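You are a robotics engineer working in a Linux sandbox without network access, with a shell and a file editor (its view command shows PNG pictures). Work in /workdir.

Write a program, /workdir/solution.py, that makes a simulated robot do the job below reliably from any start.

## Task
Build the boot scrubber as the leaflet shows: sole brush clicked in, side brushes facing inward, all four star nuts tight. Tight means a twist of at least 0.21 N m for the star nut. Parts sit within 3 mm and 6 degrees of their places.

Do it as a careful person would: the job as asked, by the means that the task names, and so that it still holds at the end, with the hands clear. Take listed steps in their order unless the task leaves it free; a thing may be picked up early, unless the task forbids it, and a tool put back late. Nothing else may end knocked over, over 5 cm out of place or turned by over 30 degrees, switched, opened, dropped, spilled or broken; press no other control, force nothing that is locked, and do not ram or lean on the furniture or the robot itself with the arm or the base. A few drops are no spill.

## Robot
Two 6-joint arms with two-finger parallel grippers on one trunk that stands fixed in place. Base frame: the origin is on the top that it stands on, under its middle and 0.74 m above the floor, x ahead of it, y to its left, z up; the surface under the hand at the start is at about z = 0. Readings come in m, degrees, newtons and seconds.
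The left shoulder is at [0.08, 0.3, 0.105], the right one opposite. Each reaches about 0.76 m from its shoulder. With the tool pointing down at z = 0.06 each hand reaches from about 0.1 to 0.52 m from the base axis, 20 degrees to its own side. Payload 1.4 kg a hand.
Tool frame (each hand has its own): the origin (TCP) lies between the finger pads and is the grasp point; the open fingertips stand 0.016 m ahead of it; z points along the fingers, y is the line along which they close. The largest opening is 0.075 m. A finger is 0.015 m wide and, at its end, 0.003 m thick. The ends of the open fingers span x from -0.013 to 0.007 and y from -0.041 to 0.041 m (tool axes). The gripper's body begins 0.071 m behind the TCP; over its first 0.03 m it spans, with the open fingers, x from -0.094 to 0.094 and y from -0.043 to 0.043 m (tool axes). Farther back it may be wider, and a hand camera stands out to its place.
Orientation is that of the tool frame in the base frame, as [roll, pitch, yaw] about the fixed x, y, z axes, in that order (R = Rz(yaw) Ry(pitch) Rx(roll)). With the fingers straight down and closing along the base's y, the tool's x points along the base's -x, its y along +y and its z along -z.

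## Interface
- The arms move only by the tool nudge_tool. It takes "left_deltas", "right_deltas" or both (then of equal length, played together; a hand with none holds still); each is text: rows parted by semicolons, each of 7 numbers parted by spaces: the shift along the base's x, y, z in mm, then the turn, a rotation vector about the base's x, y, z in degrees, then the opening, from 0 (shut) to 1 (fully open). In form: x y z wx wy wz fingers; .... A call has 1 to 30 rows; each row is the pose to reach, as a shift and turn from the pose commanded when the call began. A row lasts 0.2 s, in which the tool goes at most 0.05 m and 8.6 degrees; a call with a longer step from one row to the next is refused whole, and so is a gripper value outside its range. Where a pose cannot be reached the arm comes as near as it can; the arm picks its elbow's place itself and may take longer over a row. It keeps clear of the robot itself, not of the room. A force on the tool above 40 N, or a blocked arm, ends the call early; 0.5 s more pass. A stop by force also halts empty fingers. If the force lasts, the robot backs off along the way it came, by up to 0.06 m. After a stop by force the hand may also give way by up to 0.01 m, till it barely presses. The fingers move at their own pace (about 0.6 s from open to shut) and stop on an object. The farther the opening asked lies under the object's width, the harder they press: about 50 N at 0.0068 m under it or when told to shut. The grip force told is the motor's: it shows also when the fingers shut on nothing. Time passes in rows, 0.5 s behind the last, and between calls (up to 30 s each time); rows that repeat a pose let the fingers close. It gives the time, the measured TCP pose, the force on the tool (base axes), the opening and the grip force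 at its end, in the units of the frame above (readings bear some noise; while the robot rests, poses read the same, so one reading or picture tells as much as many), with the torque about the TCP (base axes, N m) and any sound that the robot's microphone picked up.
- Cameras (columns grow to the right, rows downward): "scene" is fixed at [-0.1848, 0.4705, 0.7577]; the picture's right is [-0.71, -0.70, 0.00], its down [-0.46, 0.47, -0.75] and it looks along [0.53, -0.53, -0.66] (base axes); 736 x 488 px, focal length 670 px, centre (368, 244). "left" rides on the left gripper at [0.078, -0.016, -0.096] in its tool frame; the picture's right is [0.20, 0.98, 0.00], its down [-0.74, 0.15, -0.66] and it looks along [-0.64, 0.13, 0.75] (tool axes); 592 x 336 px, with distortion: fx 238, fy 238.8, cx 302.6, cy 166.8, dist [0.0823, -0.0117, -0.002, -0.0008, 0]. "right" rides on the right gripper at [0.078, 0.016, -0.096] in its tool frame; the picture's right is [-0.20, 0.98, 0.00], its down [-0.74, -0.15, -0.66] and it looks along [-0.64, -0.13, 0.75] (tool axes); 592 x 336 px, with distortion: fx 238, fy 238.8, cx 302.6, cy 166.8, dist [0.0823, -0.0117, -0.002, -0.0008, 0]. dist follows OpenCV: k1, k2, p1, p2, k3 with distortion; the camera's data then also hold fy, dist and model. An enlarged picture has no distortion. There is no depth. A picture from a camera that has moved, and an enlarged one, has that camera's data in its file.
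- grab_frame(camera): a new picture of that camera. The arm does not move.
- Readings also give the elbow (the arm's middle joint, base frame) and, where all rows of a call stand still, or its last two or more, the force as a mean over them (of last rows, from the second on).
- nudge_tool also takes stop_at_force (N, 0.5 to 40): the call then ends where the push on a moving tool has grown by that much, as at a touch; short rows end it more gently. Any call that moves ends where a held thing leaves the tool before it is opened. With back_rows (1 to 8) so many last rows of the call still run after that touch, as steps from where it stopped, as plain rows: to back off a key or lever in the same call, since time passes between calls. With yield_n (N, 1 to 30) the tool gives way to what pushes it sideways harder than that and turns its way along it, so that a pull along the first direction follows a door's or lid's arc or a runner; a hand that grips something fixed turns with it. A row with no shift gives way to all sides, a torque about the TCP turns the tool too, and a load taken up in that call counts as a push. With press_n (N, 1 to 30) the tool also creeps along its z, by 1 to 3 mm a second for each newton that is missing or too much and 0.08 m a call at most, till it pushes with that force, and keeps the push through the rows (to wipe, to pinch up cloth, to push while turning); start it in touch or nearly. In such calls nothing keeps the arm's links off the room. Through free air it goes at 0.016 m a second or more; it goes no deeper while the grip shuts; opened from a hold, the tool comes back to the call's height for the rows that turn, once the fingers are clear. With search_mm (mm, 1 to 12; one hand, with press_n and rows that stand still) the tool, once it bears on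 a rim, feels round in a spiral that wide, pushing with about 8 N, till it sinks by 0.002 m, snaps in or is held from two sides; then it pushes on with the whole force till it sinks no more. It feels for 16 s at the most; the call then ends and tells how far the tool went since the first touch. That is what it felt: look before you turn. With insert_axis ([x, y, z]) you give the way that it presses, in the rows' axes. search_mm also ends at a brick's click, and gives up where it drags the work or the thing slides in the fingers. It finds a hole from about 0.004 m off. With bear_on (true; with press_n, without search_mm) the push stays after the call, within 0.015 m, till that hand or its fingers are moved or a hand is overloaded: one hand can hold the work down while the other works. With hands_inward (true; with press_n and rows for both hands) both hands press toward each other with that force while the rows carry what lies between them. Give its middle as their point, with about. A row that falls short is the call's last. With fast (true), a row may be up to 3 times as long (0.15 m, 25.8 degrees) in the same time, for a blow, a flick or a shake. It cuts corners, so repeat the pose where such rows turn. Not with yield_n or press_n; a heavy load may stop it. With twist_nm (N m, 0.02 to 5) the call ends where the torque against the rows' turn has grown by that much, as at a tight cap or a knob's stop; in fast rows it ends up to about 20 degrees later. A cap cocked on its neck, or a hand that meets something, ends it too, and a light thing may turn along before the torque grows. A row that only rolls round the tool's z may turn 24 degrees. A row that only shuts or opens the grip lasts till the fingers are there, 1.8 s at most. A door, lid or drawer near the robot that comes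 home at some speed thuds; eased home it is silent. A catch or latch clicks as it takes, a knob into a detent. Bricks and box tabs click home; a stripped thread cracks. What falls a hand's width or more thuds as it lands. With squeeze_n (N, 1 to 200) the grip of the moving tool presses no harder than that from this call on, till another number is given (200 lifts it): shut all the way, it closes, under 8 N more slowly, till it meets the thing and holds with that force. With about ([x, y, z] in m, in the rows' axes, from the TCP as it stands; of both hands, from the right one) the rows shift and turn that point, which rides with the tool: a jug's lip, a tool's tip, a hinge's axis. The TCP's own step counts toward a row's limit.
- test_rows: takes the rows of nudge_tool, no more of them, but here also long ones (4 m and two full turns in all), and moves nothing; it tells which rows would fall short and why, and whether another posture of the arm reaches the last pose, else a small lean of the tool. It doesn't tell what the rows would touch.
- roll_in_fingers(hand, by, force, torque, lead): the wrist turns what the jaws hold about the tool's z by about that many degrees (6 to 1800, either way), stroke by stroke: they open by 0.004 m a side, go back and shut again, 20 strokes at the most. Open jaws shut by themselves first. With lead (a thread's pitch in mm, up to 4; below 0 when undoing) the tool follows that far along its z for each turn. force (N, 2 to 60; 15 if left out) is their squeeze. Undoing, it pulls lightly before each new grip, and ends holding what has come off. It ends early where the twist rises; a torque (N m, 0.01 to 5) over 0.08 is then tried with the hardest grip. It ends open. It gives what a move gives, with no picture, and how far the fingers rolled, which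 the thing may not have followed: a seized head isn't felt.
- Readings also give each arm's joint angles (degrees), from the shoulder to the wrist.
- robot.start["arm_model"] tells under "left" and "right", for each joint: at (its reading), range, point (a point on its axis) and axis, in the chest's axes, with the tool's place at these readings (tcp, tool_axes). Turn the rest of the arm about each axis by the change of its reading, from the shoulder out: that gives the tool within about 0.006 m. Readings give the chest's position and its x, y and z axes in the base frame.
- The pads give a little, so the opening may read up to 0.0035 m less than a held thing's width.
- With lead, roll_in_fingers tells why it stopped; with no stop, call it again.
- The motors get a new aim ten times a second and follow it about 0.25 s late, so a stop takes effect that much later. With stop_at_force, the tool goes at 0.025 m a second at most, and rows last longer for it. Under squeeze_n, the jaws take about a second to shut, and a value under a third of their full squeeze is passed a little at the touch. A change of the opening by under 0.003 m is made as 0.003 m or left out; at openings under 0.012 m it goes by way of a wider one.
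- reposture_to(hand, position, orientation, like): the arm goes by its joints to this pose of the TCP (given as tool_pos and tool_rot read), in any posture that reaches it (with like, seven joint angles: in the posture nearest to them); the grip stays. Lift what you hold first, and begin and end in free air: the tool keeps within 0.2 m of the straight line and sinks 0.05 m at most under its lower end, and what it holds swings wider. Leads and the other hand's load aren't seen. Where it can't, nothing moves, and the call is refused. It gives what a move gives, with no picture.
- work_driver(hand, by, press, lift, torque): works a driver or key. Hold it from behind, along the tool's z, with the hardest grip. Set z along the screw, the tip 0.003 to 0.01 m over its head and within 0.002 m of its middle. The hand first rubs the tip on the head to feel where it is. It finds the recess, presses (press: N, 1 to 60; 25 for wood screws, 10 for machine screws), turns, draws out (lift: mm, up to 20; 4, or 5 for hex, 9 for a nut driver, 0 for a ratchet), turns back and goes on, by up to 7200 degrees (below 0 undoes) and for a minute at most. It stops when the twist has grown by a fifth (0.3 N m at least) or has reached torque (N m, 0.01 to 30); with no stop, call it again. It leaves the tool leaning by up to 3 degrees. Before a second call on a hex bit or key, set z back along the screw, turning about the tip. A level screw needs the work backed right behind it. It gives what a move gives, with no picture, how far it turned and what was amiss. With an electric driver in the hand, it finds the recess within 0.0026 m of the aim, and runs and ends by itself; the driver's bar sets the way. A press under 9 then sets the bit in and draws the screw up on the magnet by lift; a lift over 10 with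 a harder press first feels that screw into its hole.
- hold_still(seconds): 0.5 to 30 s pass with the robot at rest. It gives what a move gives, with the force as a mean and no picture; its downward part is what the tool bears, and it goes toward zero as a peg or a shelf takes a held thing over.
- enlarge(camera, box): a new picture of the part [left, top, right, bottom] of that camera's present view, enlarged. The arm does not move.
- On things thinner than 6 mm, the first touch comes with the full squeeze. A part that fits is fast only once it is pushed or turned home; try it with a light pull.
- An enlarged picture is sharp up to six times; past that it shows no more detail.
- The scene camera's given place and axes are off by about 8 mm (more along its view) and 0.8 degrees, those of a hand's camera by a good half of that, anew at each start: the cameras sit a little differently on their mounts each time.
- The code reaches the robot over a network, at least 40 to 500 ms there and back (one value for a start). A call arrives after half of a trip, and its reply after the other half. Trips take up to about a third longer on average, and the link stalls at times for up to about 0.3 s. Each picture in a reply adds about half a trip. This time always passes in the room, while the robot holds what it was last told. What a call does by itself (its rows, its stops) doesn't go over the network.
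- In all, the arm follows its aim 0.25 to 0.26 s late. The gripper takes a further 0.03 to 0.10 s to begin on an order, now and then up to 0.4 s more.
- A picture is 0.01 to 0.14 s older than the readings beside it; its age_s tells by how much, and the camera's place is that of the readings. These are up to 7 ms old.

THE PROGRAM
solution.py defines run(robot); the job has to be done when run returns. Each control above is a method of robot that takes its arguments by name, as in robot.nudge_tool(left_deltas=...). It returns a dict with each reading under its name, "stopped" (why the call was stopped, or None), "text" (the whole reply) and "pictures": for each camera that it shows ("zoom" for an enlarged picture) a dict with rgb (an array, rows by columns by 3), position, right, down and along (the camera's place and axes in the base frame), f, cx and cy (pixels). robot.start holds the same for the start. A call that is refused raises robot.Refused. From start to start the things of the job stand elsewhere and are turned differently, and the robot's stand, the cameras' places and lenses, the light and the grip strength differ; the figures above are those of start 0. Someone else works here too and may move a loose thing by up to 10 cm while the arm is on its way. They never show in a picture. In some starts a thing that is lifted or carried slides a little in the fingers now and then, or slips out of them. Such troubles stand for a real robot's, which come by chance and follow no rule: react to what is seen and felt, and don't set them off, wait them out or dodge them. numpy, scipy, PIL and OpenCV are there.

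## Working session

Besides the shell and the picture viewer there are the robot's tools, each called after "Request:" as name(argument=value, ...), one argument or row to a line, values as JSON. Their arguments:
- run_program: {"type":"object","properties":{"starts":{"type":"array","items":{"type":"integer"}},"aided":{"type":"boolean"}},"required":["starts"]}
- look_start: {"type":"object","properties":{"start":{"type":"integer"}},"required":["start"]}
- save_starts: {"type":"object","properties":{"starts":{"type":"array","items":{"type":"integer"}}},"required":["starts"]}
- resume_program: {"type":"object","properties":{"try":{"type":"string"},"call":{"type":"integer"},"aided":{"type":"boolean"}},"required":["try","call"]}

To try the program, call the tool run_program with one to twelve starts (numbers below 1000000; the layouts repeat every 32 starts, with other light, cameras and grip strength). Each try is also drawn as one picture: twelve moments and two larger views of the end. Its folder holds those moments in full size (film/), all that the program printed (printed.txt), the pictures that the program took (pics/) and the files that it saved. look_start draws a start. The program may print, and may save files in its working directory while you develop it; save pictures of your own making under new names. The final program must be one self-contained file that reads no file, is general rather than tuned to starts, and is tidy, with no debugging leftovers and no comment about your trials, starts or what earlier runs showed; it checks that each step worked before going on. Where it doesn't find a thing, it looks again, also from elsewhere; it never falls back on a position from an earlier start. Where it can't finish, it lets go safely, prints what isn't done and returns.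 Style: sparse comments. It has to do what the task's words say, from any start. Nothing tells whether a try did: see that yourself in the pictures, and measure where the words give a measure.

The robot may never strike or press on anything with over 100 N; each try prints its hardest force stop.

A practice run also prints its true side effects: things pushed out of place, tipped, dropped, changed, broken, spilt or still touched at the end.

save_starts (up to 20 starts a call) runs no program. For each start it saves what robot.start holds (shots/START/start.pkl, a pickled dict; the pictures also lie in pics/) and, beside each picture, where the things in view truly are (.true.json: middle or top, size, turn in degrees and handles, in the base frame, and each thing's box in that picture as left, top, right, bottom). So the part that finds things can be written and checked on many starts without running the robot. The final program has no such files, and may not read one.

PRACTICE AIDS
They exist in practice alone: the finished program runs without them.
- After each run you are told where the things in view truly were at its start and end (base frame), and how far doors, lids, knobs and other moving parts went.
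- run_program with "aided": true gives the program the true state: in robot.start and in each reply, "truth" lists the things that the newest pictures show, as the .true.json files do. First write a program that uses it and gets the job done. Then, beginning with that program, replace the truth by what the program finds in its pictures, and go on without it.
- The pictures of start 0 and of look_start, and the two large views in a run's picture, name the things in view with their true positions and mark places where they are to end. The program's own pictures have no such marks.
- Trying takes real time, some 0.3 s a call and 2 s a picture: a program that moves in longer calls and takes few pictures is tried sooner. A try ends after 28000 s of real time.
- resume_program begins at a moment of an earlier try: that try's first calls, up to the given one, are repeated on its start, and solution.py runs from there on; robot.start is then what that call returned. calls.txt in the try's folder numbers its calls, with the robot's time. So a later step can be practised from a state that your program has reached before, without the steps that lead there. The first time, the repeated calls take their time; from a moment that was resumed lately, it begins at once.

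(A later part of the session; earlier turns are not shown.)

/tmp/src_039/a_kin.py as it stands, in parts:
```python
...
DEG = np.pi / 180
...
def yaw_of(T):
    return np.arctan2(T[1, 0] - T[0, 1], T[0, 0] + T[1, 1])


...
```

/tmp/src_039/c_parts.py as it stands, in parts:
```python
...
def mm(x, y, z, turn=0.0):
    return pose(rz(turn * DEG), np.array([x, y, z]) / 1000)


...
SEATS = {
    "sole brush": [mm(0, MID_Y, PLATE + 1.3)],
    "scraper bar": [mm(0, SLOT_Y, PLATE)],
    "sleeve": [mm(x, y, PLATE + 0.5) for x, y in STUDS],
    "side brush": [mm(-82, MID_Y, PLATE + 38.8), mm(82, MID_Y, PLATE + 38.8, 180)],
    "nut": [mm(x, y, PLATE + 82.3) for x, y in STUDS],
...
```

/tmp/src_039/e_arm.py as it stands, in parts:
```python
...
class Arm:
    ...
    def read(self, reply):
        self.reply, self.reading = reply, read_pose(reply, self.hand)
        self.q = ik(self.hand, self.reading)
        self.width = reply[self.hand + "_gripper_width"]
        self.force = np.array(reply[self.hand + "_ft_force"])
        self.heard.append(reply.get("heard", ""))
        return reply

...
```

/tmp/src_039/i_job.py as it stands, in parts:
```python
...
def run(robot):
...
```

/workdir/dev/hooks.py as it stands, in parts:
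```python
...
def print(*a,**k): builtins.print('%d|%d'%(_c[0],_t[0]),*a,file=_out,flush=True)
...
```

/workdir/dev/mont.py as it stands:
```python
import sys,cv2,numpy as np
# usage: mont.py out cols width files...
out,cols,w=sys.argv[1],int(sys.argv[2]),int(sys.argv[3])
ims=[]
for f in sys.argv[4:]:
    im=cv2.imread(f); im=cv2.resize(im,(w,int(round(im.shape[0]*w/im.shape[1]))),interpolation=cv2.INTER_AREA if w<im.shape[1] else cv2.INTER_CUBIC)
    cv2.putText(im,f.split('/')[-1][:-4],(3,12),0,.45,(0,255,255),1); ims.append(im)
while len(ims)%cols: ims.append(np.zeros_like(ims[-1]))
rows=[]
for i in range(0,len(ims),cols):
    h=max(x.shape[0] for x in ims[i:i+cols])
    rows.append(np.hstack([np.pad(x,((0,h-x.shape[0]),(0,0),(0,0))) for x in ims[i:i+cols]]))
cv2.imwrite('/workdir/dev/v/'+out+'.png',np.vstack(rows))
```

Request:
run_program(
  starts=[231,240,241,242,243,244,245,246,247,248,249,250],
  aided=false,
)

```text
start 231: the program ran to its end; ended at 1994 s after 853 calls; force stops 0; side effects: none; picture: runs/039_start231/film.png
truly, at the start (base frame, m): scrubber frame middle [0.227, -0.038, 0.058], turned 82.0 degrees; side brush middle [0.225, 0.384, 0.022], turned -154.0 degrees; side brush middle [0.378, -0.375, 0.022], turned 19.0 degrees; scraper bar middle [0.428, 0.325, 0.031], turned -92.0 degrees; spacer sleeve middle [0.407, -0.088, 0.019], turned -20.0 degrees; spacer sleeve middle [0.418, 0.076, 0.019], turned 75.0 degrees; spacer sleeve middle [0.556, -0.185, 0.019], turned -107.0 degrees; spacer sleeve middle [0.392, 0.192, 0.019], turned 104.0 degrees; sole brush middle [0.222, 0.204, 0.023], turned -84.0 degrees; star nut middle [0.538, 0.116, 0.009], turned -48.0 degrees; star nut middle [0.455, -0.127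, 0.014], turned -87.0 degrees; star nut middle [0.669, -0.252, 0.009], turned -15.0 degrees; star nut middle [0.523, -0.282, 0.018], turned 25.0 degrees; slotted stand middle [0.428, 0.325, 0.013], turned -92.0 degrees; long peg board middle [0.5, -0.14, 0.01], turned -90.0 degrees; leaflet middle [0.684, 0.0, 0.133], turned -90.0 degrees
truly, at the end (base frame, m): scrubber frame middle [0.227, -0.038, 0.058], turned 82.0 degrees; side brush middle [0.224, 0.046, 0.076], turned -98.0 degrees; side brush middle [0.201, -0.118, 0.076], turned 82.0 degrees; scraper bar middle [0.32, -0.051, 0.039], turned 82.0 degrees; spacer sleeve middle [0.287, 0.052, 0.035], turned 6.0 degrees; sole brush middle [0.213, -0.036, 0.039], turned -98.0 degrees; star nut middle [0.287, 0.051, 0.107], turned -73.0 degrees; star nut middle [0.165, 0.068, 0.107], turned 29.0 degrees; star nut middle [0.262, -0.139, 0.107], turned -26.0 degrees; star nut middle [0.139, -0.123, 0.107], turned 42.0 degrees; slotted stand middle [0.428, 0.325, 0.013], turned -92.0 degrees
The boot scrubber is built.

start 240: the program ran to its end; ended at 1889 s after 821 calls; force stops 0; side effects: none; picture: runs/039_start240/film.png
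truly, at the start (base frame, m): scrubber frame middle [0.271, -0.081, 0.058], turned 16.0 degrees; side brush middle [0.157, 0.155, 0.022], turned 83.0 degrees; side brush middle [0.297, -0.371, 0.022], turned 83.0 degrees; scraper bar middle [0.514, 0.175, 0.031], turned -105.0 degrees; spacer sleeve middle [0.382, 0.124, 0.019], turned 47.0 degrees; spacer sleeve middle [0.393, -0.269, 0.019], turned 117.0 degrees; spacer sleeve middle [0.417, -0.36, 0.019], turned -53.0 degrees; spacer sleeve middle [0.258, -0.275, 0.019], turned 115.0 degrees; sole brush middle [0.233, 0.339, 0.023], turned -93.0 degrees; star nut middle [0.273, -0.49, 0.009], turned 178.0 degrees; star nut middle [0.462, -0.518, 0.009], turned -99.0 degrees; star nut middle [0.339, -0.276, 0.009], turned 31.0 degrees; star nut middle [0.441, -0.271, 0.009], turned 173.0 degrees; long peg board middle [0.5, -0.24, 0.01], turned -90.0 degrees; slotted stand middle [0.514, 0.175, 0.013], turned -105.0 degrees; leaflet middle [0.671, -0.198, 0.133], turned -81.0 degrees
truly, at the end (base frame, m): scrubber frame middle [0.271, -0.081, 0.058], turned 16.0 degrees; side brush middle [0.187, -0.09, 0.076], turned 16.0 degrees; side brush middle [0.347, -0.044, 0.076], turned -164.0 degrees; scraper bar middle [0.296, -0.171, 0.039], turned 16.0 degrees; spacer sleeve middle [0.192, -0.153, 0.035], turned 49.0 degrees; spacer sleeve middle [0.157, -0.034, 0.035], turned -151.0 degrees; sole brush middle [0.267, -0.067, 0.039], turned 16.0 degrees; star nut middle [0.192, -0.153, 0.107], turned -102.0 degrees; star nut middle [0.343, 0.019, 0.107], turned -54.0 degrees; star nut middle [0.158, -0.034, 0.107], turned 79.0 degrees; star nut middle [0.376, -0.101, 0.107], turned 151.0 degrees
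The boot scrubber is built.

start 241: the program ran to its end; ended at 3906 s after 1454 calls; force stops 0; side effects: none; picture: runs/039_start241/film.png
truly, at the start (base frame, m): scrubber frame middle [0.212, 0.044, 0.058], turned 84.0 degrees; side brush middle [0.264, 0.536, 0.022], turned 37.0 degrees; side brush middle [0.359, -0.189, 0.022], turned -100.0 degrees; scraper bar middle [0.499, 0.372, 0.031], turned -91.0 degrees; spacer sleeve middle [0.518, 0.201, 0.019], turned 157.0 degrees; spacer sleeve middle [0.383, 0.163, 0.019], turned 54.0 degrees; spacer sleeve middle [0.405, 0.275, 0.019], turned -80.0 degrees; spacer sleeve middle [0.509, -0.311, 0.019], turned 75.0 degrees; sole brush middle [0.27, 0.299, 0.023], turned -75.0 degrees; star nut middle [0.282, -0.345, 0.009], turned -86.0 degrees; star nut middle [0.549, 0.025, 0.009], turned -8.0 degrees; star nut middle [0.658, -0.19, 0.009], turned 1.0 degrees; star nut middle [0.479, 0.021, 0.018], turned -10.0 degrees; slotted stand middle [0.499, 0.372, 0.013], turned -91.0 degrees; long peg board middle [0.5, -0.04, 0.01], turned -90.0 degrees; leaflet middle [0.679, 0.081, 0.133], turned -90.0 degrees
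truly, at the end (base frame, m): scrubber frame middle [0.212, 0.044, 0.058], turned 84.0 degrees; side brush middle [0.264, 0.536, 0.022], turned 37.0 degrees; side brush middle [0.359, -0.189, 0.022], turned -100.0 degrees; scraper bar middle [0.305, 0.036, 0.039], turned 84.0 degrees; spacer sleeve middle [0.268, 0.135, 0.035], turned -151.0 degrees; spacer sleeve middle [0.251, -0.056, 0.035], turned 141.0 degrees; sole brush middle [0.198, 0.046, 0.039], turned -95.0 degrees; star nut middle [0.549, 0.025, 0.009], turned -8.0 degrees; star nut middle [0.658, -0.19, 0.009], turned 1.0 degrees; star nut middle [0.479, 0.021, 0.018], turned -10.0 degrees
Stopped: no sleeve was to be found
Not done: 1 sleeve not in place; 2 side brush not in place; 4 nut not in place; 4 nut not tight

start 242: the program ran to its end; ended at 1944 s after 775 calls; force stops 0; side effects: none; picture: runs/039_start242/film.png
truly, at the start (base frame, m): scrubber frame middle [0.193, 0.004, 0.058], turned -85.0 degrees; side brush middle [0.276, 0.347, 0.022], turned -157.0 degrees; side brush middle [0.301, -0.243, 0.022], turned -146.0 degrees; scraper bar middle [0.396, 0.193, 0.031], turned -101.0 degrees; spacer sleeve middle [0.368, 0.309, 0.019], turned -78.0 degrees; spacer sleeve middle [0.456, 0.059, 0.028], turned -85.0 degrees; spacer sleeve middle [0.467, 0.103, 0.019], turned 31.0 degrees; spacer sleeve middle [0.315, -0.402, 0.019], turned 68.0 degrees; sole brush middle [0.223, 0.201, 0.023], turned -81.0 degrees; star nut middle [0.432, -0.008, 0.018], turned -165.0 degrees; star nut middle [0.402, -0.469, 0.009], turned 139.0 degrees; star nut middle [0.549, -0.369, 0.009], turned 127.0 degrees; star nut middle [0.355, -0.007, 0.009], turned -78.0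 degrees; slotted stand middle [0.396, 0.193, 0.013], turned -101.0 degrees; long peg board middle [0.443, -0.147, 0.01], turned -88.0 degrees; leaflet middle [0.642, 0.04, 0.133], turned -91.0 degrees
truly, at the end (base frame, m): scrubber frame middle [0.193, 0.004, 0.058], turned -85.0 degrees; side brush middle [0.2, 0.088, 0.076], turned -85.0 degrees; side brush middle [0.215, -0.078, 0.076], turned 95.0 degrees; scraper bar middle [0.1, -0.004, 0.039], turned -85.0 degrees; spacer sleeve middle [0.137, 0.095, 0.035], turned 140.0 degrees; sole brush middle [0.208, 0.005, 0.039], turned -85.0 degrees; star nut middle [0.154, -0.096, 0.107], turned 127.0 degrees; star nut middle [0.278, -0.085, 0.107], turned 171.0 degrees; star nut middle [0.138, 0.095, 0.107], turned -179.0 degrees; star nut middle [0.261, 0.106, 0.107], turned -100.0 degrees
The boot scrubber is built.

start 243: the program ran to its end; ended at 2147 s after 800 calls; force stops 0; side effects: none; picture: runs/039_start243/film.png
truly, at the start (base frame, m): scrubber frame middle [0.198, 0.015, 0.058], turned 180.0 degrees; side brush middle [0.213, 0.36, 0.022], turned 15.0 degrees; side brush middle [0.169, -0.261, 0.022], turned 170.0 degrees; scraper bar middle [0.517, 0.308, 0.031], turned -68.0 degrees; spacer sleeve middle [0.446, -0.229, 0.008], turned -93.0 degrees; spacer sleeve middle [0.552, -0.115, 0.019], turned 114.0 degrees; spacer sleeve middle [0.411, -0.264, 0.019], turned -72.0 degrees; spacer sleeve middle [0.435, -0.186, 0.019], turned 86.0 degrees; sole brush middle [0.375, 0.19, 0.023], turned -91.0 degrees; star nut middle [0.482, -0.074, 0.018], turned -114.0 degrees; star nut middle [0.285, -0.205, 0.009], turned 62.0 degrees; star nut middle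 [0.564, -0.245, 0.009], turned -90.0 degrees; star nut middle [0.375, -0.342, 0.009], turned 105.0 degrees; slotted stand middle [0.517, 0.308, 0.013], turned -68.0 degrees; long peg board middle [0.5, -0.14, 0.01], turned -90.0 degrees; leaflet middle [0.693, 0.024, 0.133], turned -87.0 degrees
truly, at the end (base frame, m): scrubber frame middle [0.198, 0.015, 0.058], turned 180.0 degrees; side brush middle [0.115, 0.002, 0.076], turned 0.0 degrees; side brush middle [0.28, 0.0, 0.076], turned 180.0 degrees; scraper bar middle [0.198, 0.108, 0.039], turned -1.0 degrees; spacer sleeve middle [0.102, -0.061, 0.035], turned 59.0 degrees; spacer sleeve middle [0.294, 0.061, 0.035], turned 174.0 degrees; spacer sleeve middle [0.102, 0.064, 0.035], turned 47.0 degrees; spacer sleeve middle [0.294, -0.062, 0.035], turned 102.0 degrees; sole brush middle [0.198, 0.0, 0.039], turned 180.0 degrees; star nut middle [0.102, 0.063, 0.107], turned -95.0 degrees; star nut middle [0.101, -0.061, 0.107], turned 85.0 degrees; star nut middle [0.294, 0.062, 0.107], turned -68.0 degrees; star nut middle [0.293, -0.062, 0.107], turned 135.0 degrees
The boot scrubber is built.

start 244: the program ran to its end; ended at 1834 s after 752 calls; force stops 0; side effects: none; picture: runs/039_start244/film.png
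truly, at the start (base frame, m): scrubber frame middle [0.311, 0.022, 0.058], turned -93.0 degrees; side brush middle [0.315, 0.378, 0.022], turned 76.0 degrees; side brush middle [0.358, -0.364, 0.022], turned -172.0 degrees; scraper bar middle [0.494, 0.291, 0.031], turned -122.0 degrees; spacer sleeve middle [0.374, 0.282, 0.019], turned -143.0 degrees; spacer sleeve middle [0.502, 0.057, 0.028], turned -175.0 degrees; spacer sleeve middle [0.368, -0.213, 0.019], turned 50.0 degrees; spacer sleeve middle [0.442, 0.192, 0.019], turned 169.0 degrees; sole brush middle [0.257, 0.235, 0.023], turned 108.0 degrees; star nut middle [0.147, -0.199, 0.009], turned 143.0 degrees; star nut middle [0.505, -0.428, 0.009], turned 100.0 degrees; star nut middle [0.625, -0.348, 0.009], turned 123.0 degrees; star nut middle [0.297, -0.15, 0.009], turned 127.0 degrees; slotted stand middle [0.494, 0.291, 0.013], turned -122.0 degrees; long peg board middle [0.517, -0.129, 0.01], turned -89.0 degrees; leaflet middle [0.695, 0.031, 0.133], turned -88.0 degrees
truly, at the end (base frame, m): scrubber frame middle [0.311, 0.021, 0.058], turned -93.0 degrees; side brush middle [0.321, -0.062, 0.076], turned 87.0 degrees; side brush middle [0.33, 0.103, 0.076], turned -93.0 degrees; scraper bar middle [0.218, 0.027, 0.039], turned 87.0 degrees; spacer sleeve middle [0.258, -0.071, 0.035], turned 123.0 degrees; sole brush middle [0.325, 0.021, 0.039], turned 87.0 degrees; star nut middle [0.258, -0.072, 0.107], turned 147.0 degrees; star nut middle [0.382, -0.079, 0.107], turned 122.0 degrees; star nut middle [0.393, 0.113, 0.107], turned 139.0 degrees; star nut middle [0.269, 0.12, 0.107], turned 70.0 degrees
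The boot scrubber is built.

start 245: the program ran to its end; ended at 1595 s after 697 calls; force stops 0; side effects: none; picture: runs/039_start245/film.png
truly, at the start (base frame, m): scrubber frame middle [0.233, 0.059, 0.058], turned -4.0 degrees; side brush middle [0.248, 0.437, 0.022], turned -90.0 degrees; side brush middle [0.21, -0.27, 0.022], turned -179.0 degrees; scraper bar middle [0.454, 0.281, 0.031], turned -117.0 degrees; spacer sleeve middle [0.129, -0.106, 0.019], turned 42.0 degrees; spacer sleeve middle [0.501, -0.051, 0.019], turned -32.0 degrees; spacer sleeve middle [0.287, -0.222, 0.019], turned -57.0 degrees; spacer sleeve middle [0.425, -0.127, 0.028], turned 115.0 degrees; sole brush middle [0.277, 0.282, 0.023], turned -71.0 degrees; star nut middle [0.481, 0.158, 0.009], turned 111.0 degrees; star nut middle [0.299, -0.147, 0.009], turned 141.0 degrees; star nut middle [0.375, -0.243, 0.009], turned -20.0 degrees; star nut middle [0.545, -0.265, 0.009], turned -11.0 degrees; slotted stand middle [0.454, 0.281, 0.013], turned -117.0 degrees; long peg board middle [0.443, -0.109, 0.01], turned -90.0 degrees; leaflet middle [0.637, 0.06, 0.133], turned -88.0 degrees
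truly, at the end (base frame, m): scrubber frame middle [0.233, 0.059, 0.058], turned -4.0 degrees; side brush middle [0.317, 0.066, 0.076], turned 176.0 degrees; side brush middle [0.152, 0.08, 0.076], turned -4.0 degrees; scraper bar middle [0.225, -0.034, 0.039], turned 176.0 degrees; spacer sleeve middle [0.335, 0.128, 0.035], turned 98.0 degrees; spacer sleeve middle [0.144, 0.143, 0.035], turned 22.0 degrees; spacer sleeve middle [0.325, 0.005, 0.035], turned -80.0 degrees; spacer sleeve middle [0.134, 0.019, 0.035], turned 170.0 degrees; sole brush middle [0.234, 0.073, 0.039], turned 176.0 degrees; star nut middle [0.335, 0.128, 0.107], turned 82.0 degrees; star nut middle [0.325, 0.004, 0.107], turned 129.0 degrees; star nut middle [0.134, 0.019, 0.107], turned -1.0 degrees; star nut middle [0.143, 0.143, 0.107], turned 33.0 degrees
The boot scrubber is built.

start 246: the program ran to its end; ended at 1866 s after 776 calls; force stops 0; side effects: none; picture: runs/039_start246/film.png
truly, at the start (base frame, m): scrubber frame middle [0.348, 0.152, 0.058], turned -141.0 degrees; side brush middle [0.484, 0.455, 0.022], turned 52.0 degrees; side brush middle [0.149, 0.0, 0.022], turned -135.0 degrees; scraper bar middle [0.675, 0.324, 0.031], turned -111.0 degrees; spacer sleeve middle [0.156, 0.091, 0.019], turned 130.0 degrees; spacer sleeve middle [0.586, 0.086, 0.019], turned 28.0 degrees; spacer sleeve middle [0.368, -0.269, 0.019], turned 72.0 degrees; spacer sleeve middle [0.198, -0.13, 0.019], turned 128.0 degrees; sole brush middle [0.429, 0.357, 0.023], turned -147.0 degrees; star nut middle [0.316, -0.058, 0.009], turned 122.0 degrees; star nut middle [0.079, -0.096, 0.009], turned -62.0 degrees; star nut middle [0.183, -0.202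, 0.009], turned 31.0 degrees; star nut middle [0.319, -0.301, 0.009], turned 122.0 degrees; long peg board middle [0.396, -0.099, 0.01], turned -135.0 degrees; leaflet middle [0.633, -0.137, 0.133], turned -134.0 degrees; slotted stand middle [0.675, 0.324, 0.013], turned -111.0 degrees
truly, at the end (base frame, m): scrubber frame middle [0.348, 0.152, 0.058], turned -141.0 degrees; side brush middle [0.292, 0.089, 0.076], turned 39.0 degrees; side brush middle [0.422, 0.192, 0.076], turned -141.0 degrees; scraper bar middle [0.289, 0.224, 0.039], turned -141.0 degrees; spacer sleeve middle [0.243, 0.13, 0.035], turned 88.0 degrees; sole brush middle [0.357, 0.14, 0.039], turned -141.0 degrees; star nut middle [0.47, 0.152, 0.107], turned 100.0 degrees; star nut middle [0.393, 0.249, 0.107], turned -3.0 degrees; star nut middle [0.243, 0.129, 0.107], turned 172.0 degrees
The boot scrubber is built.

start 247: the program ran to its end; ended at 1809 s after 783 calls; force stops 0; side effects: none; picture: runs/039_start247/film.png
truly, at the start (base frame, m): scrubber frame middle [0.231, 0.099, 0.058], turned -163.0 degrees; side brush middle [0.179, 0.51, 0.022], turned -39.0 degrees; side brush middle [0.131, -0.106, 0.022], turned 95.0 degrees; scraper bar middle [0.453, 0.363, 0.031], turned -76.0 degrees; spacer sleeve middle [0.552, 0.196, 0.019], turned -107.0 degrees; spacer sleeve middle [0.467, 0.221, 0.019], turned -29.0 degrees; spacer sleeve middle [0.342, -0.093, 0.019], turned 106.0 degrees; spacer sleeve middle [0.429, 0.178, 0.019], turned 31.0 degrees; sole brush middle [0.3, 0.298, 0.023], turned 83.0 degrees; star nut middle [0.443, -0.27, 0.009], turned -176.0 degrees; star nut middle [0.54, -0.065, 0.01], turned 55.0 degrees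; star nut middle [0.29, -0.287, 0.009], turned -109.0 degrees; star nut middle [0.378, -0.174, 0.009], turned 63.0 degrees; slotted stand middle [0.453, 0.363, 0.013], turned -76.0 degrees; long peg board middle [0.5, -0.04, 0.01], turned -90.0 degrees; leaflet middle [0.691, 0.087, 0.133], turned -87.0 degrees
truly, at the end (base frame, m): scrubber frame middle [0.225, 0.112, 0.058], turned -168.0 degrees; side brush middle [0.309, 0.115, 0.076], turned -168.0 degrees; side brush middle [0.147, 0.081, 0.076], turned 12.0 degrees; scraper bar middle [0.205, 0.203, 0.039], turned 12.0 degrees; spacer sleeve middle [0.122, 0.138, 0.035], turned 121.0 degrees; spacer sleeve middle [0.148, 0.016, 0.035], turned 65.0 degrees; sole brush middle [0.228, 0.098, 0.039], turned 13.0 degrees; star nut middle [0.335, 0.058, 0.107], turned -163.0 degrees; star nut middle [0.309, 0.179, 0.107], turned 101.0 degrees; star nut middle [0.148, 0.017, 0.107], turned -53.0 degrees; star nut middle [0.121, 0.138, 0.107], turned 100.0 degrees
The boot scrubber is built.

start 248: the program ran to its end; ended at 2372 s after 892 calls; force stops 0; side effects: none; picture: runs/039_start248/film.png
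truly, at the start (base frame, m): scrubber frame middle [0.311, 0.034, 0.058], turned -104.0 degrees; side brush middle [0.268, 0.391, 0.022], turned 79.0 degrees; side brush middle [0.316, -0.262, 0.022], turned -101.0 degrees; scraper bar middle [0.468, 0.285, 0.031], turned -92.0 degrees; spacer sleeve middle [0.511, 0.169, 0.019], turned 170.0 degrees; spacer sleeve middle [0.532, 0.213, 0.019], turned 120.0 degrees; spacer sleeve middle [0.55, -0.004, 0.019], turned -117.0 degrees; sole brush middle [0.279, 0.258, 0.023], turned 98.0 degrees; star nut middle [0.384, -0.153, 0.009], turned 163.0 degrees; star nut middle [0.377, -0.444, 0.009], turned 177.0 degrees; star nut middle [0.38, -0.353, 0.009], turned 76.0 degrees; star nut middle [0.614, -0.258, 0.009], turned -110.0 degrees; slotted stand middle [0.468, 0.285, 0.013], turned -92.0 degrees; long peg board middle [0.5, -0.14, 0.01], turned -90.0 degrees; leaflet middle [0.678, 0.039, 0.133], turned -90.0 degrees
truly, at the end (base frame, m): scrubber frame middle [0.311, 0.034, 0.058], turned -104.0 degrees; side brush middle [0.304, -0.05, 0.076], turned 76.0 degrees; side brush middle [0.344, 0.111, 0.076], turned -104.0 degrees; scraper bar middle [0.22, 0.057, 0.039], turned 76.0 degrees; spacer sleeve middle [0.362, -0.077, 0.035], turned 124.0 degrees; sole brush middle [0.325, 0.031, 0.039], turned 76.0 degrees; star nut middle [0.288, 0.139, 0.107], turned 88.0 degrees; star nut middle [0.361, -0.077, 0.107], turned 171.0 degrees; star nut middle [0.241, -0.047, 0.107], turned 100.0 degrees; star nut middle [0.408, 0.109, 0.107], turned -98.0 degrees
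The boot scrubber is built.

start 249: the program ran to its end; ended at 1710 s after 761 calls; force stops 0; side effects: none; picture: runs/039_start249/film.png
truly, at the start (base frame, m): scrubber frame middle [0.278, 0.071, 0.058], turned -161.0 degrees; side brush middle [0.245, 0.482, 0.022], turned 162.0 degrees; side brush middle [0.26, -0.302, 0.022], turned -164.0 degrees; scraper bar middle [0.438, 0.368, 0.031], turned -124.0 degrees; spacer sleeve middle [0.56, 0.229, 0.019], turned -104.0 degrees; spacer sleeve middle [0.547, 0.277, 0.019], turned 118.0 degrees; spacer sleeve middle [0.479, -0.019, 0.028], turned 62.0 degrees; spacer sleeve middle [0.477, -0.101, 0.028], turned -74.0 degrees; sole brush middle [0.25, 0.3, 0.023], turned -83.0 degrees; star nut middle [0.557, -0.048, 0.009], turned -41.0 degrees; star nut middle [0.549, 0.14, 0.009], turned -56.0 degrees; star nut middle [0.454, -0.238, 0.009], turned 105.0 degrees; slotted stand middle [0.438, 0.368, 0.013], turned -124.0 degrees; long peg board middle [0.482, 0.02, 0.01], turned -89.0 degrees; leaflet middle [0.695, 0.144, 0.133], turned -90.0 degrees
truly, at the end (base frame, m): scrubber frame middle [0.278, 0.071, 0.058], turned -161.0 degrees; side brush middle [0.204, 0.031, 0.076], turned 19.0 degrees; side brush middle [0.361, 0.084, 0.076], turned -161.0 degrees; scraper bar middle [0.247, 0.159, 0.039], turned -161.0 degrees; spacer sleeve middle [0.171, 0.086, 0.035], turned 83.0 degrees; spacer sleeve middle [0.393, 0.028, 0.035], turned -36.0 degrees; sole brush middle [0.282, 0.057, 0.039], turned -161.0 degrees; star nut middle [0.393, 0.029, 0.107], turned -55.0 degrees; star nut middle [0.354, 0.146, 0.107], turned -128.0 degrees; star nut middle [0.172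, 0.085, 0.107], turned 129.0 degrees; slotted stand middle [0.437, 0.368, 0.013], turned -125.0 degrees
The boot scrubber is built.

start 250: the program ran to its end; ended at 1920 s after 789 calls; force stops 0; side effects: none; picture: runs/039_start250/film.png
truly, at the start (base frame, m): scrubber frame middle [0.271, 0.145, 0.058], turned 172.0 degrees; side brush middle [0.257, 0.555, 0.022], turned -79.0 degrees; side brush middle [0.193, -0.1, 0.022], turned 67.0 degrees; scraper bar middle [0.476, 0.429, 0.031], turned -117.0 degrees; spacer sleeve middle [0.492, 0.205, 0.028], turned -119.0 degrees; spacer sleeve middle [0.387, 0.468, 0.019], turned -107.0 degrees; spacer sleeve middle [0.461, -0.212, 0.019], turned 128.0 degrees; spacer sleeve middle [0.387, -0.028, 0.019], turned -124.0 degrees; sole brush middle [0.272, 0.431, 0.023], turned -118.0 degrees; star nut middle [0.571, -0.049, 0.009], turned -3.0 degrees; star nut middle [0.304, -0.208, 0.009], turned -169.0 degrees; star nut middle [0.547, 0.066, 0.009], turned 37.0 degrees; star nut middle [0.32, -0.037, 0.009], turned 84.0 degrees; slotted stand middle [0.476, 0.429, 0.013], turned -117.0 degrees; long peg board middle [0.494, 0.072, 0.01], turned -89.0 degrees; leaflet middle [0.688, 0.21, 0.133], turned -92.0 degrees
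truly, at the end (base frame, m): scrubber frame middle [0.271, 0.145, 0.058], turned 172.0 degrees; side brush middle [0.351, 0.119, 0.076], turned 172.0 degrees; side brush middle [0.187, 0.142, 0.076], turned -8.0 degrees; scraper bar middle [0.285, 0.237, 0.039], turned 172.0 degrees; spacer sleeve middle [0.357, 0.056, 0.035], turned -165.0 degrees; spacer sleeve middle [0.373, 0.179, 0.035], turned 127.0 degrees; spacer sleeve middle [0.182, 0.204, 0.035], turned -138.0 degrees; spacer sleeve middle [0.166, 0.081, 0.035], turned -131.0 degrees; sole brush middle [0.269, 0.13, 0.039], turned 172.0 degrees; star nut middle [0.183, 0.205, 0.107], turned 25.0 degrees; star nut middle [0.166, 0.082, 0.107], turned -151.0 degrees; star nut middle [0.356, 0.056, 0.107], turned -25.0 degrees; star nut middle [0.373, 0.179, 0.107], turned 83.0 degrees; yellow peg arm middle [0.246, -0.924, 0.045], turned 0.0 degrees
The boot scrubber is built.
```

```bash
cd /workdir && md5sum solution.py runs/039_start250/solution.py; ls runs/039_start246/film | tr '\n' ' '; echo; for n in 246 249 241; do echo $n; ls runs/039_start$n/pics | grep -v json | sort -n | tail -8 | tr '\n' ' '; echo; done; grep -n "^SEATS" -A8 src/c_parts.py; head -3 runs/039_start241/calls.txt; grep -c . runs/039_start24?/calls.txt; grep -il "thud\|left the tool\|stopped" runs/039_*/calls.txt
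```

```text
1fb75b645c6826df220b42028929d22f  solution.py
1fb75b645c6826df220b42028929d22f  runs/039_start250/solution.py
00_0s.png 01_43s.png 02_96s.png 03_180s.png 04_307s.png 05_426s.png 06_652s.png 07_849s.png 08_1060s.png 09_1307s.png 10_1529s.png 11_1866s.png 
246
756_zoom.png 759_left.png 760_zoom.png 763_left.png 764_zoom.png 768_left.png 771_left.png 833_left.png 
249
724_zoom.png 726_right.png 727_zoom.png 730_right.png 731_zoom.png 735_right.png 739_left.png 815_left.png 
241
1513_left.png 1514_zoom.png 1516_left.png 1517_zoom.png 1519_left.png 1520_zoom.png 1522_left.png 1523_zoom.png 
193:SEATS = {
194-    "sole brush": [mm(0, MID_Y, PLATE + 1.3)],
195-    "scraper bar": [mm(0, SLOT_Y, PLATE)],
196-    "sleeve": [mm(x, y, PLATE + 0.5) for x, y in STUDS],
197-    "side brush": [mm(-82, MID_Y, PLATE + 38.8), mm(82, MID_Y, PLATE + 38.8, 180)],
198-    "nut": [mm(x, y, PLATE + 82.3) for x, y in STUDS],
199-}
200-ENTRY = {"sole brush": 0.004, "scraper bar": 0.024, "sleeve": 0.1, "side brush": 0.062, "nut": 0.018}
201-LIFTS = {"sleeve": (0, 0.015, 0.03), "nut": (0.008,)}
1 2.1 s nudge_tool
2 6.0 s nudge_tool
3 6.4 s grab_frame
runs/039_start240/calls.txt:821
runs/039_start241/calls.txt:1454
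runs/039_start242/calls.txt:775
runs/039_start243/calls.txt:800
runs/039_start244/calls.txt:752
runs/039_start245/calls.txt:697
runs/039_start246/calls.txt:776
runs/039_start247/calls.txt:783
runs/039_start248/calls.txt:892
runs/039_start249/calls.txt:761
```

View /workdir/runs/039_start246/film.png

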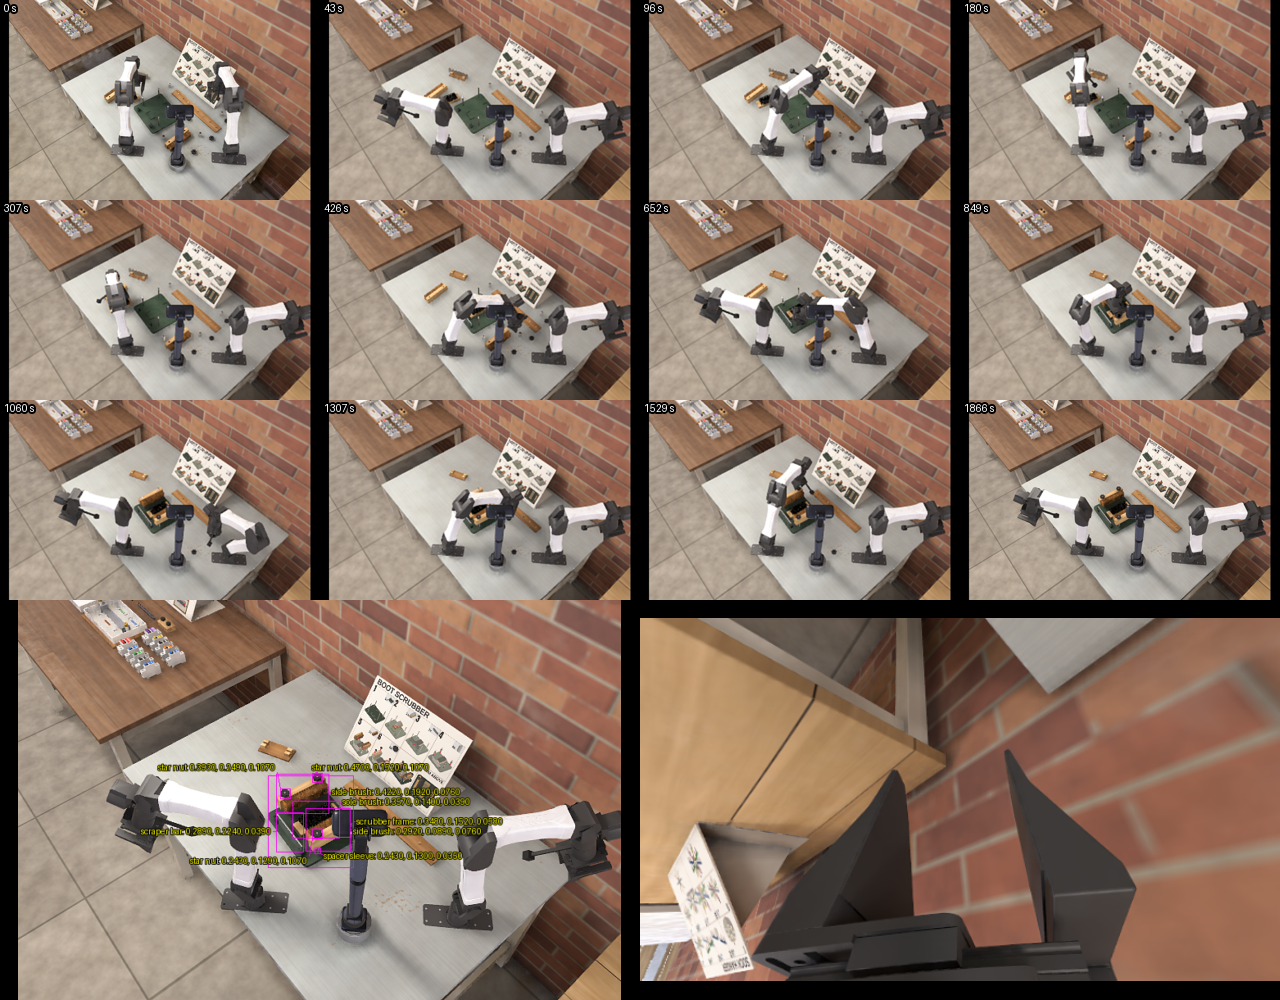

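View /workdir/runs/039_start249/film.png

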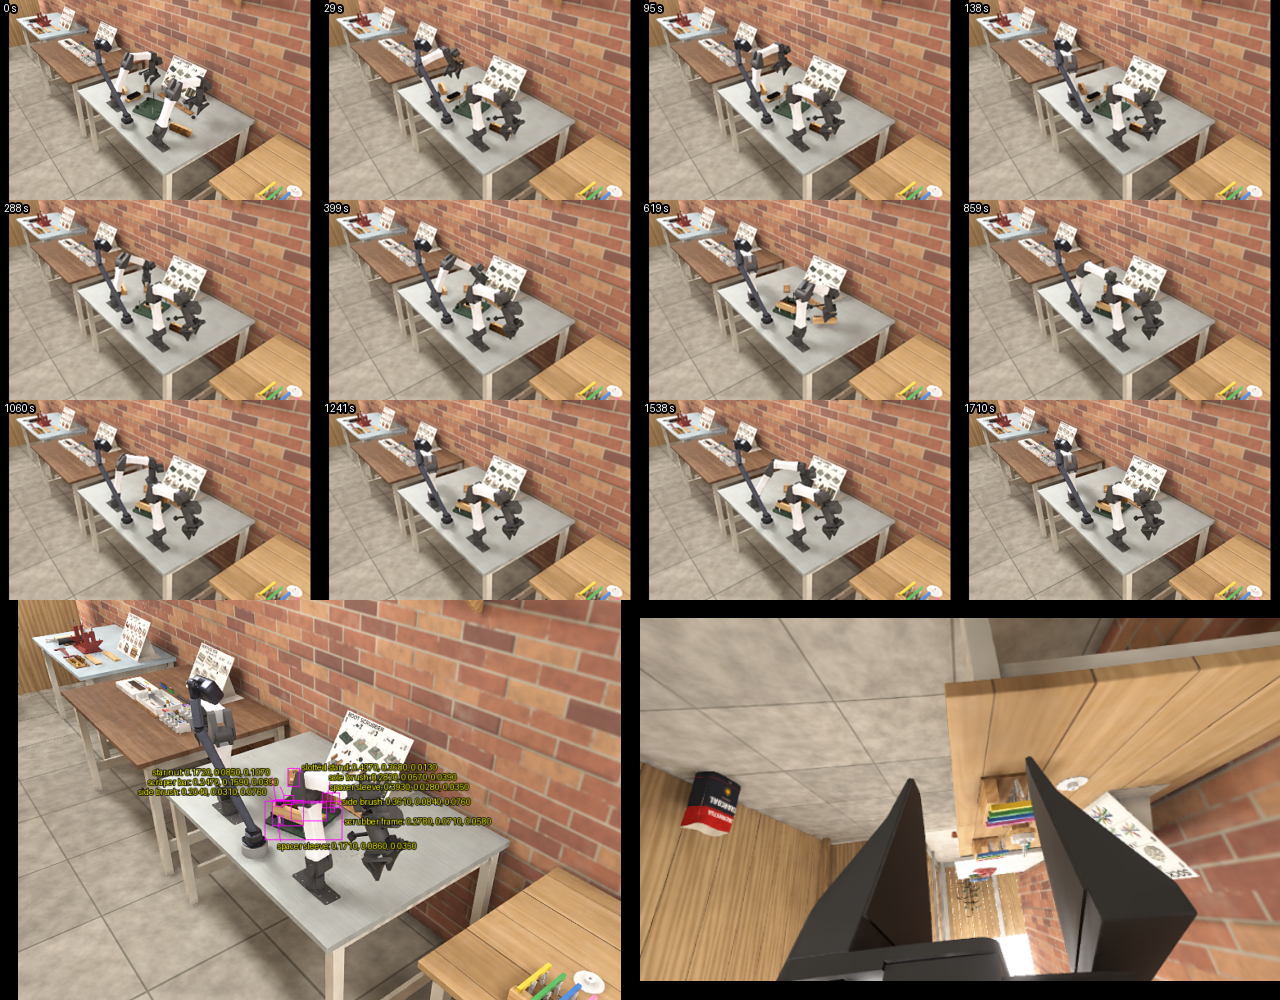

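View /workdir/runs/039_start241/film.png

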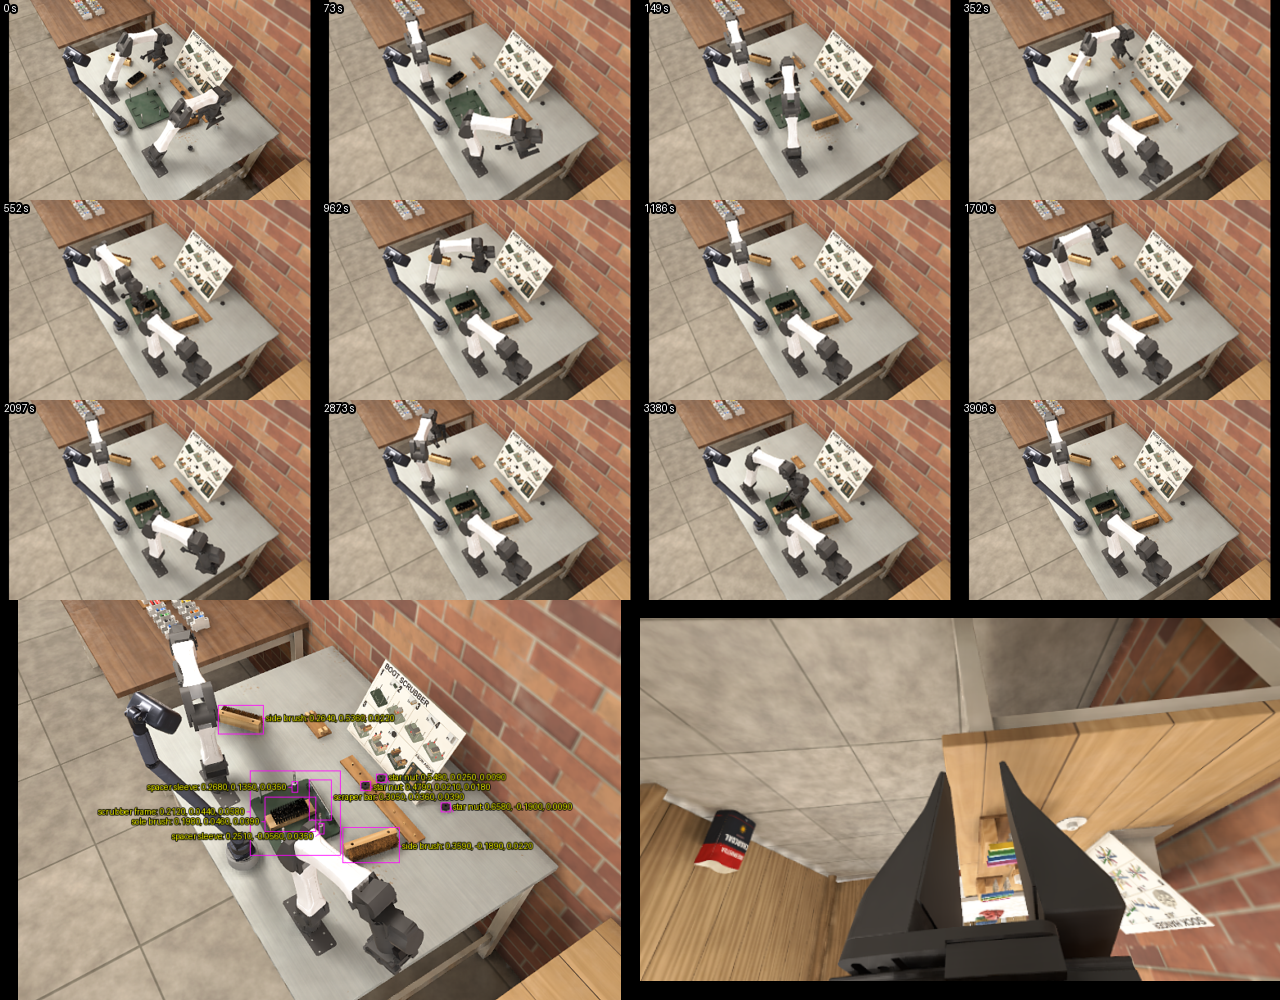

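```bash
cd /workdir && cat > dev/fin.py <<'E'
import json,glob,os,numpy as np
for n in [231]+list(range(240,251)):
    r='runs/039_start%d'%n
    calls=[l.split() for l in open(r+'/calls.txt')]; shots=[c for c in calls if len(c)>3 and c[3] in('grab_frame','enlarge')]
    F=[f for f in sorted(glob.glob(r+'/pics/*.json'),key=lambda f:int(os.path.basename(f).split('_')[0])) if not os.path.basename(f).startswith('000')]
    ok=len(F)==len(shots); P=[tuple(json.load(open(f))['position']) for f in F]; scene=tuple(json.load(open(r+'/pics/000_scene.json'))['position'])
    runs=[];k=0
    while k<len(F):
        if np.allclose(P[k],scene,atol=1e-3):
            j=k
            while j<len(F) and np.allclose(P[j],scene,atol=1e-3): j+=1
            runs.append('%s@%ss x%d'%(os.path.basename(F[k]).split('_')[0],shots[k][1].split('.')[0] if ok else '?',j-k)); k=j
        else: k+=1
    print(n,runs[:14],len(runs))
E
python3 dev/fin.py
for n in 246 249; do echo $n; python3 - <<E
import json,glob,os
r='runs/039_start$n'
F=sorted(glob.glob(r+'/pics/*.png'),key=lambda f:int(os.path.basename(f).split('_')[0]))
num=[int(os.path.basename(f).split('_')[0]) for f in F]
print([os.path.basename(F[k]) for k in range(1,len(F)) if num[k]-num[k-1]>35])
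E
done
```

```text
231 ['009@11s x2', '047@66s x9', '231@433s x1', '735@1513s x1'] 4
240 ['009@12s x2', '047@66s x9', '387@707s x1', '530@1047s x9'] 4
241 ['009@13s x2', '047@77s x9', '332@689s x1', '346@725s x9', '407@857s x8', '475@1024s x9', '524@1180s x9', '587@1327s x8', '656@1503s x9', '706@1669s x9', '770@1844s x8', '841@2022s x9', '907@2202s x9', '970@2347s x8'] 22
242 ['009@12s x2', '047@76s x9', '171@334s x1'] 3
243 ['009@13s x2', '047@77s x9', '324@672s x9'] 3
244 ['009@12s x2', '046@70s x9'] 2
245 ['009@11s x2', '047@64s x10'] 2
246 ['009@12s x2', '049@75s x10', '122@223s x10'] 3
247 ['009@11s x2', '046@68s x8', '288@537s x10'] 3
248 ['009@14s x2', '051@85s x8', '256@513s x8'] 3
249 ['009@11s x2', '046@62s x7'] 2
250 ['009@12s x2', '048@72s x10', '315@608s x10', '369@714s x1', '618@1337s x1'] 5
246
['505_left.png', '609_left.png', '731_left.png', '833_left.png']
249
['502_left.png', '604_left.png', '700_left.png', '815_left.png']
```

```bash
cd /workdir && cat > dev/tol.py <<'E'
exec(open('/workdir/dev/lib.py').read())
# end positions as reported by run 039: frame (x,y,yaw); side brushes, bar, sole (x,y,yaw); sleeves, nuts (x,y), in mm
R={242:((193,4,-85),[(200,88,-85),(215,-78,95)],(100,-4,-85),(208,5,-85),[(137,95)],[(154,-96),(278,-85),(138,95),(261,106)]),
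243:((198,15,180),[(115,2,0),(280,0,180)],(198,108,-1),(198,0,180),[(102,-61),(294,61),(102,64),(294,-62)],[(102,63),(101,-61),(294,62),(293,-62)]),
244:((311,21,-93),[(321,-62,87),(330,103,-93)],(218,27,87),(325,21,87),[(258,-71)],[(258,-72),(382,-79),(393,113),(269,120)]),
245:((233,59,-4),[(317,66,176),(152,80,-4)],(225,-34,176),(234,73,176),[(335,128),(144,143),(325,5),(134,19)],[(335,128),(325,4),(134,19),(143,143)]),
246:((348,152,-141),[(292,89,39),(422,192,-141)],(289,224,-141),(357,140,-141),[(243,130)],[(470,152),(393,249),(243,129)]),
247:((225,112,-168),[(309,115,-168),(147,81,12)],(205,203,12),(228,98,13),[(122,138),(148,16)],[(335,58),(309,179),(148,17),(121,138)]),
248:((311,34,-104),[(304,-50,76),(344,111,-104)],(220,57,76),(325,31,76),[(362,-77)],[(288,139),(361,-77),(241,-47),(408,109)]),
249:((278,71,-161),[(204,31,19),(361,84,-161)],(247,159,-161),(282,57,-161),[(171,86),(393,28)],[(393,29),(354,146),(172,85)]),
250:((271,145,172),[(351,119,172),(187,142,-8)],(285,237,172),(269,130,172),[(357,56),(373,179),(182,204),(166,81)],[(183,205),(166,82),(356,56),(373,179)])}
for n,(f,sides,bar,sole,sl,nu) in R.items():
    F=mm(f[0],f[1],0,f[2]); out=[]
    for kind,items,per in (('side brush',sides,360),('scraper bar',[bar],180),('sole brush',[sole],180),('sleeve',sl,0),('nut',nu,0)):
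        d=a=0
        for it in items:
            S=min((F@S for S in SEATS[kind]),key=lambda S:np.hypot(*(S[:2,3]*1000-it[:2])))
            d=max(d,np.hypot(*(S[:2,3]*1000-it[:2])))
            if per: a=max(a,abs((it[2]-yaw_of(S)/DEG+per/2)%per-per/2))
        out.append('%s %.1fmm %.0fdeg'%(kind,d,a))
    print(n,' | '.join(out))
E
python3 dev/tol.py
```

```text
242 side brush 1.6mm 0deg | scraper bar 0.2mm 0deg | sole brush 0.6mm 0deg | sleeve 0.6mm 0deg | nut 0.8mm 0deg
243 side brush 1.8mm 0deg | scraper bar 0.5mm 1deg | sole brush 0.5mm 0deg | sleeve 1.5mm 0deg | nut 1.1mm 0deg
244 side brush 0.9mm 0deg | scraper bar 1.2mm 0deg | sole brush 0.9mm 0deg | sleeve 1.5mm 0deg | nut 0.8mm 0deg
245 side brush 2.1mm 0deg | scraper bar 1.5mm 0deg | sole brush 0.5mm 0deg | sleeve 1.7mm 0deg | nut 1.1mm 0deg
246 side brush 1.4mm 0deg | scraper bar 0.7mm 0deg | sole brush 0.7mm 0deg | sleeve 1.6mm 0deg | nut 1.2mm 0deg
247 side brush 0.8mm 0deg | scraper bar 0.7mm 0deg | sole brush 0.2mm 1deg | sleeve 1.6mm 0deg | nut 1.0mm 0deg
248 side brush 1.5mm 0deg | scraper bar 0.5mm 0deg | sole brush 0.5mm 0deg | sleeve 0.7mm 0deg | nut 1.2mm 0deg
249 side brush 1.3mm 0deg | scraper bar 0.7mm 0deg | sole brush 0.8mm 0deg | sleeve 2.0mm 0deg | nut 1.4mm 0deg
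250 side brush 0.8mm 0deg | scraper bar 1.2mm 0deg | sole brush 0.6mm 0deg | sleeve 1.8mm 0deg | nut 0.9mm 0deg
```

```bash
cd /workdir && a=runs/039_start246/pics; b=runs/039_start249/pics; python3 dev/mont.py fin 4 390 $a/505_left.png $a/609_left.png $a/731_left.png $a/833_left.png $b/502_left.png $b/604_left.png $b/700_left.png $b/815_left.png
python3 - <<'E'
import glob,os,subprocess
def before(n,k,m,after=0):
    F=sorted(glob.glob('runs/039_start%d/pics/*.png'%n),key=lambda f:int(os.path.basename(f).split('_')[0]))
    i=[int(os.path.basename(f).split('_')[0]) for f in F].index(k); return F[i-m:i+after]
files=before(241,332,3,2)+before(243,324,5)+before(246,122,5)+before(247,288,5)+before(248,256,5)+before(250,315,5)
print([f.split('start')[1].replace('/pics','') for f in files]); subprocess.run(['python3','dev/mont.py','rec','5','310']+files)
E
```

```text
['241/321_zoom.png', '241/325_right.png', '241/326_zoom.png', '241/332_zoom.png', '241/334_right.png', '243/309_right.png', '243/310_zoom.png', '243/316_right.png', '243/319_right.png', '243/320_zoom.png', '246/110_left.png', '246/111_zoom.png', '246/113_left.png', '246/114_zoom.png', '246/119_left.png', '247/273_zoom.png', '247/276_zoom.png', '247/277_left.png', '247/281_left.png', '247/282_zoom.png', '248/239_left.png', '248/242_left.png', '248/243_zoom.png', '248/246_zoom.png', '248/251_zoom.png', '250/298_left.png', '250/301_left.png', '250/302_left.png', '250/309_left.png', '250/312_left.png']
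```

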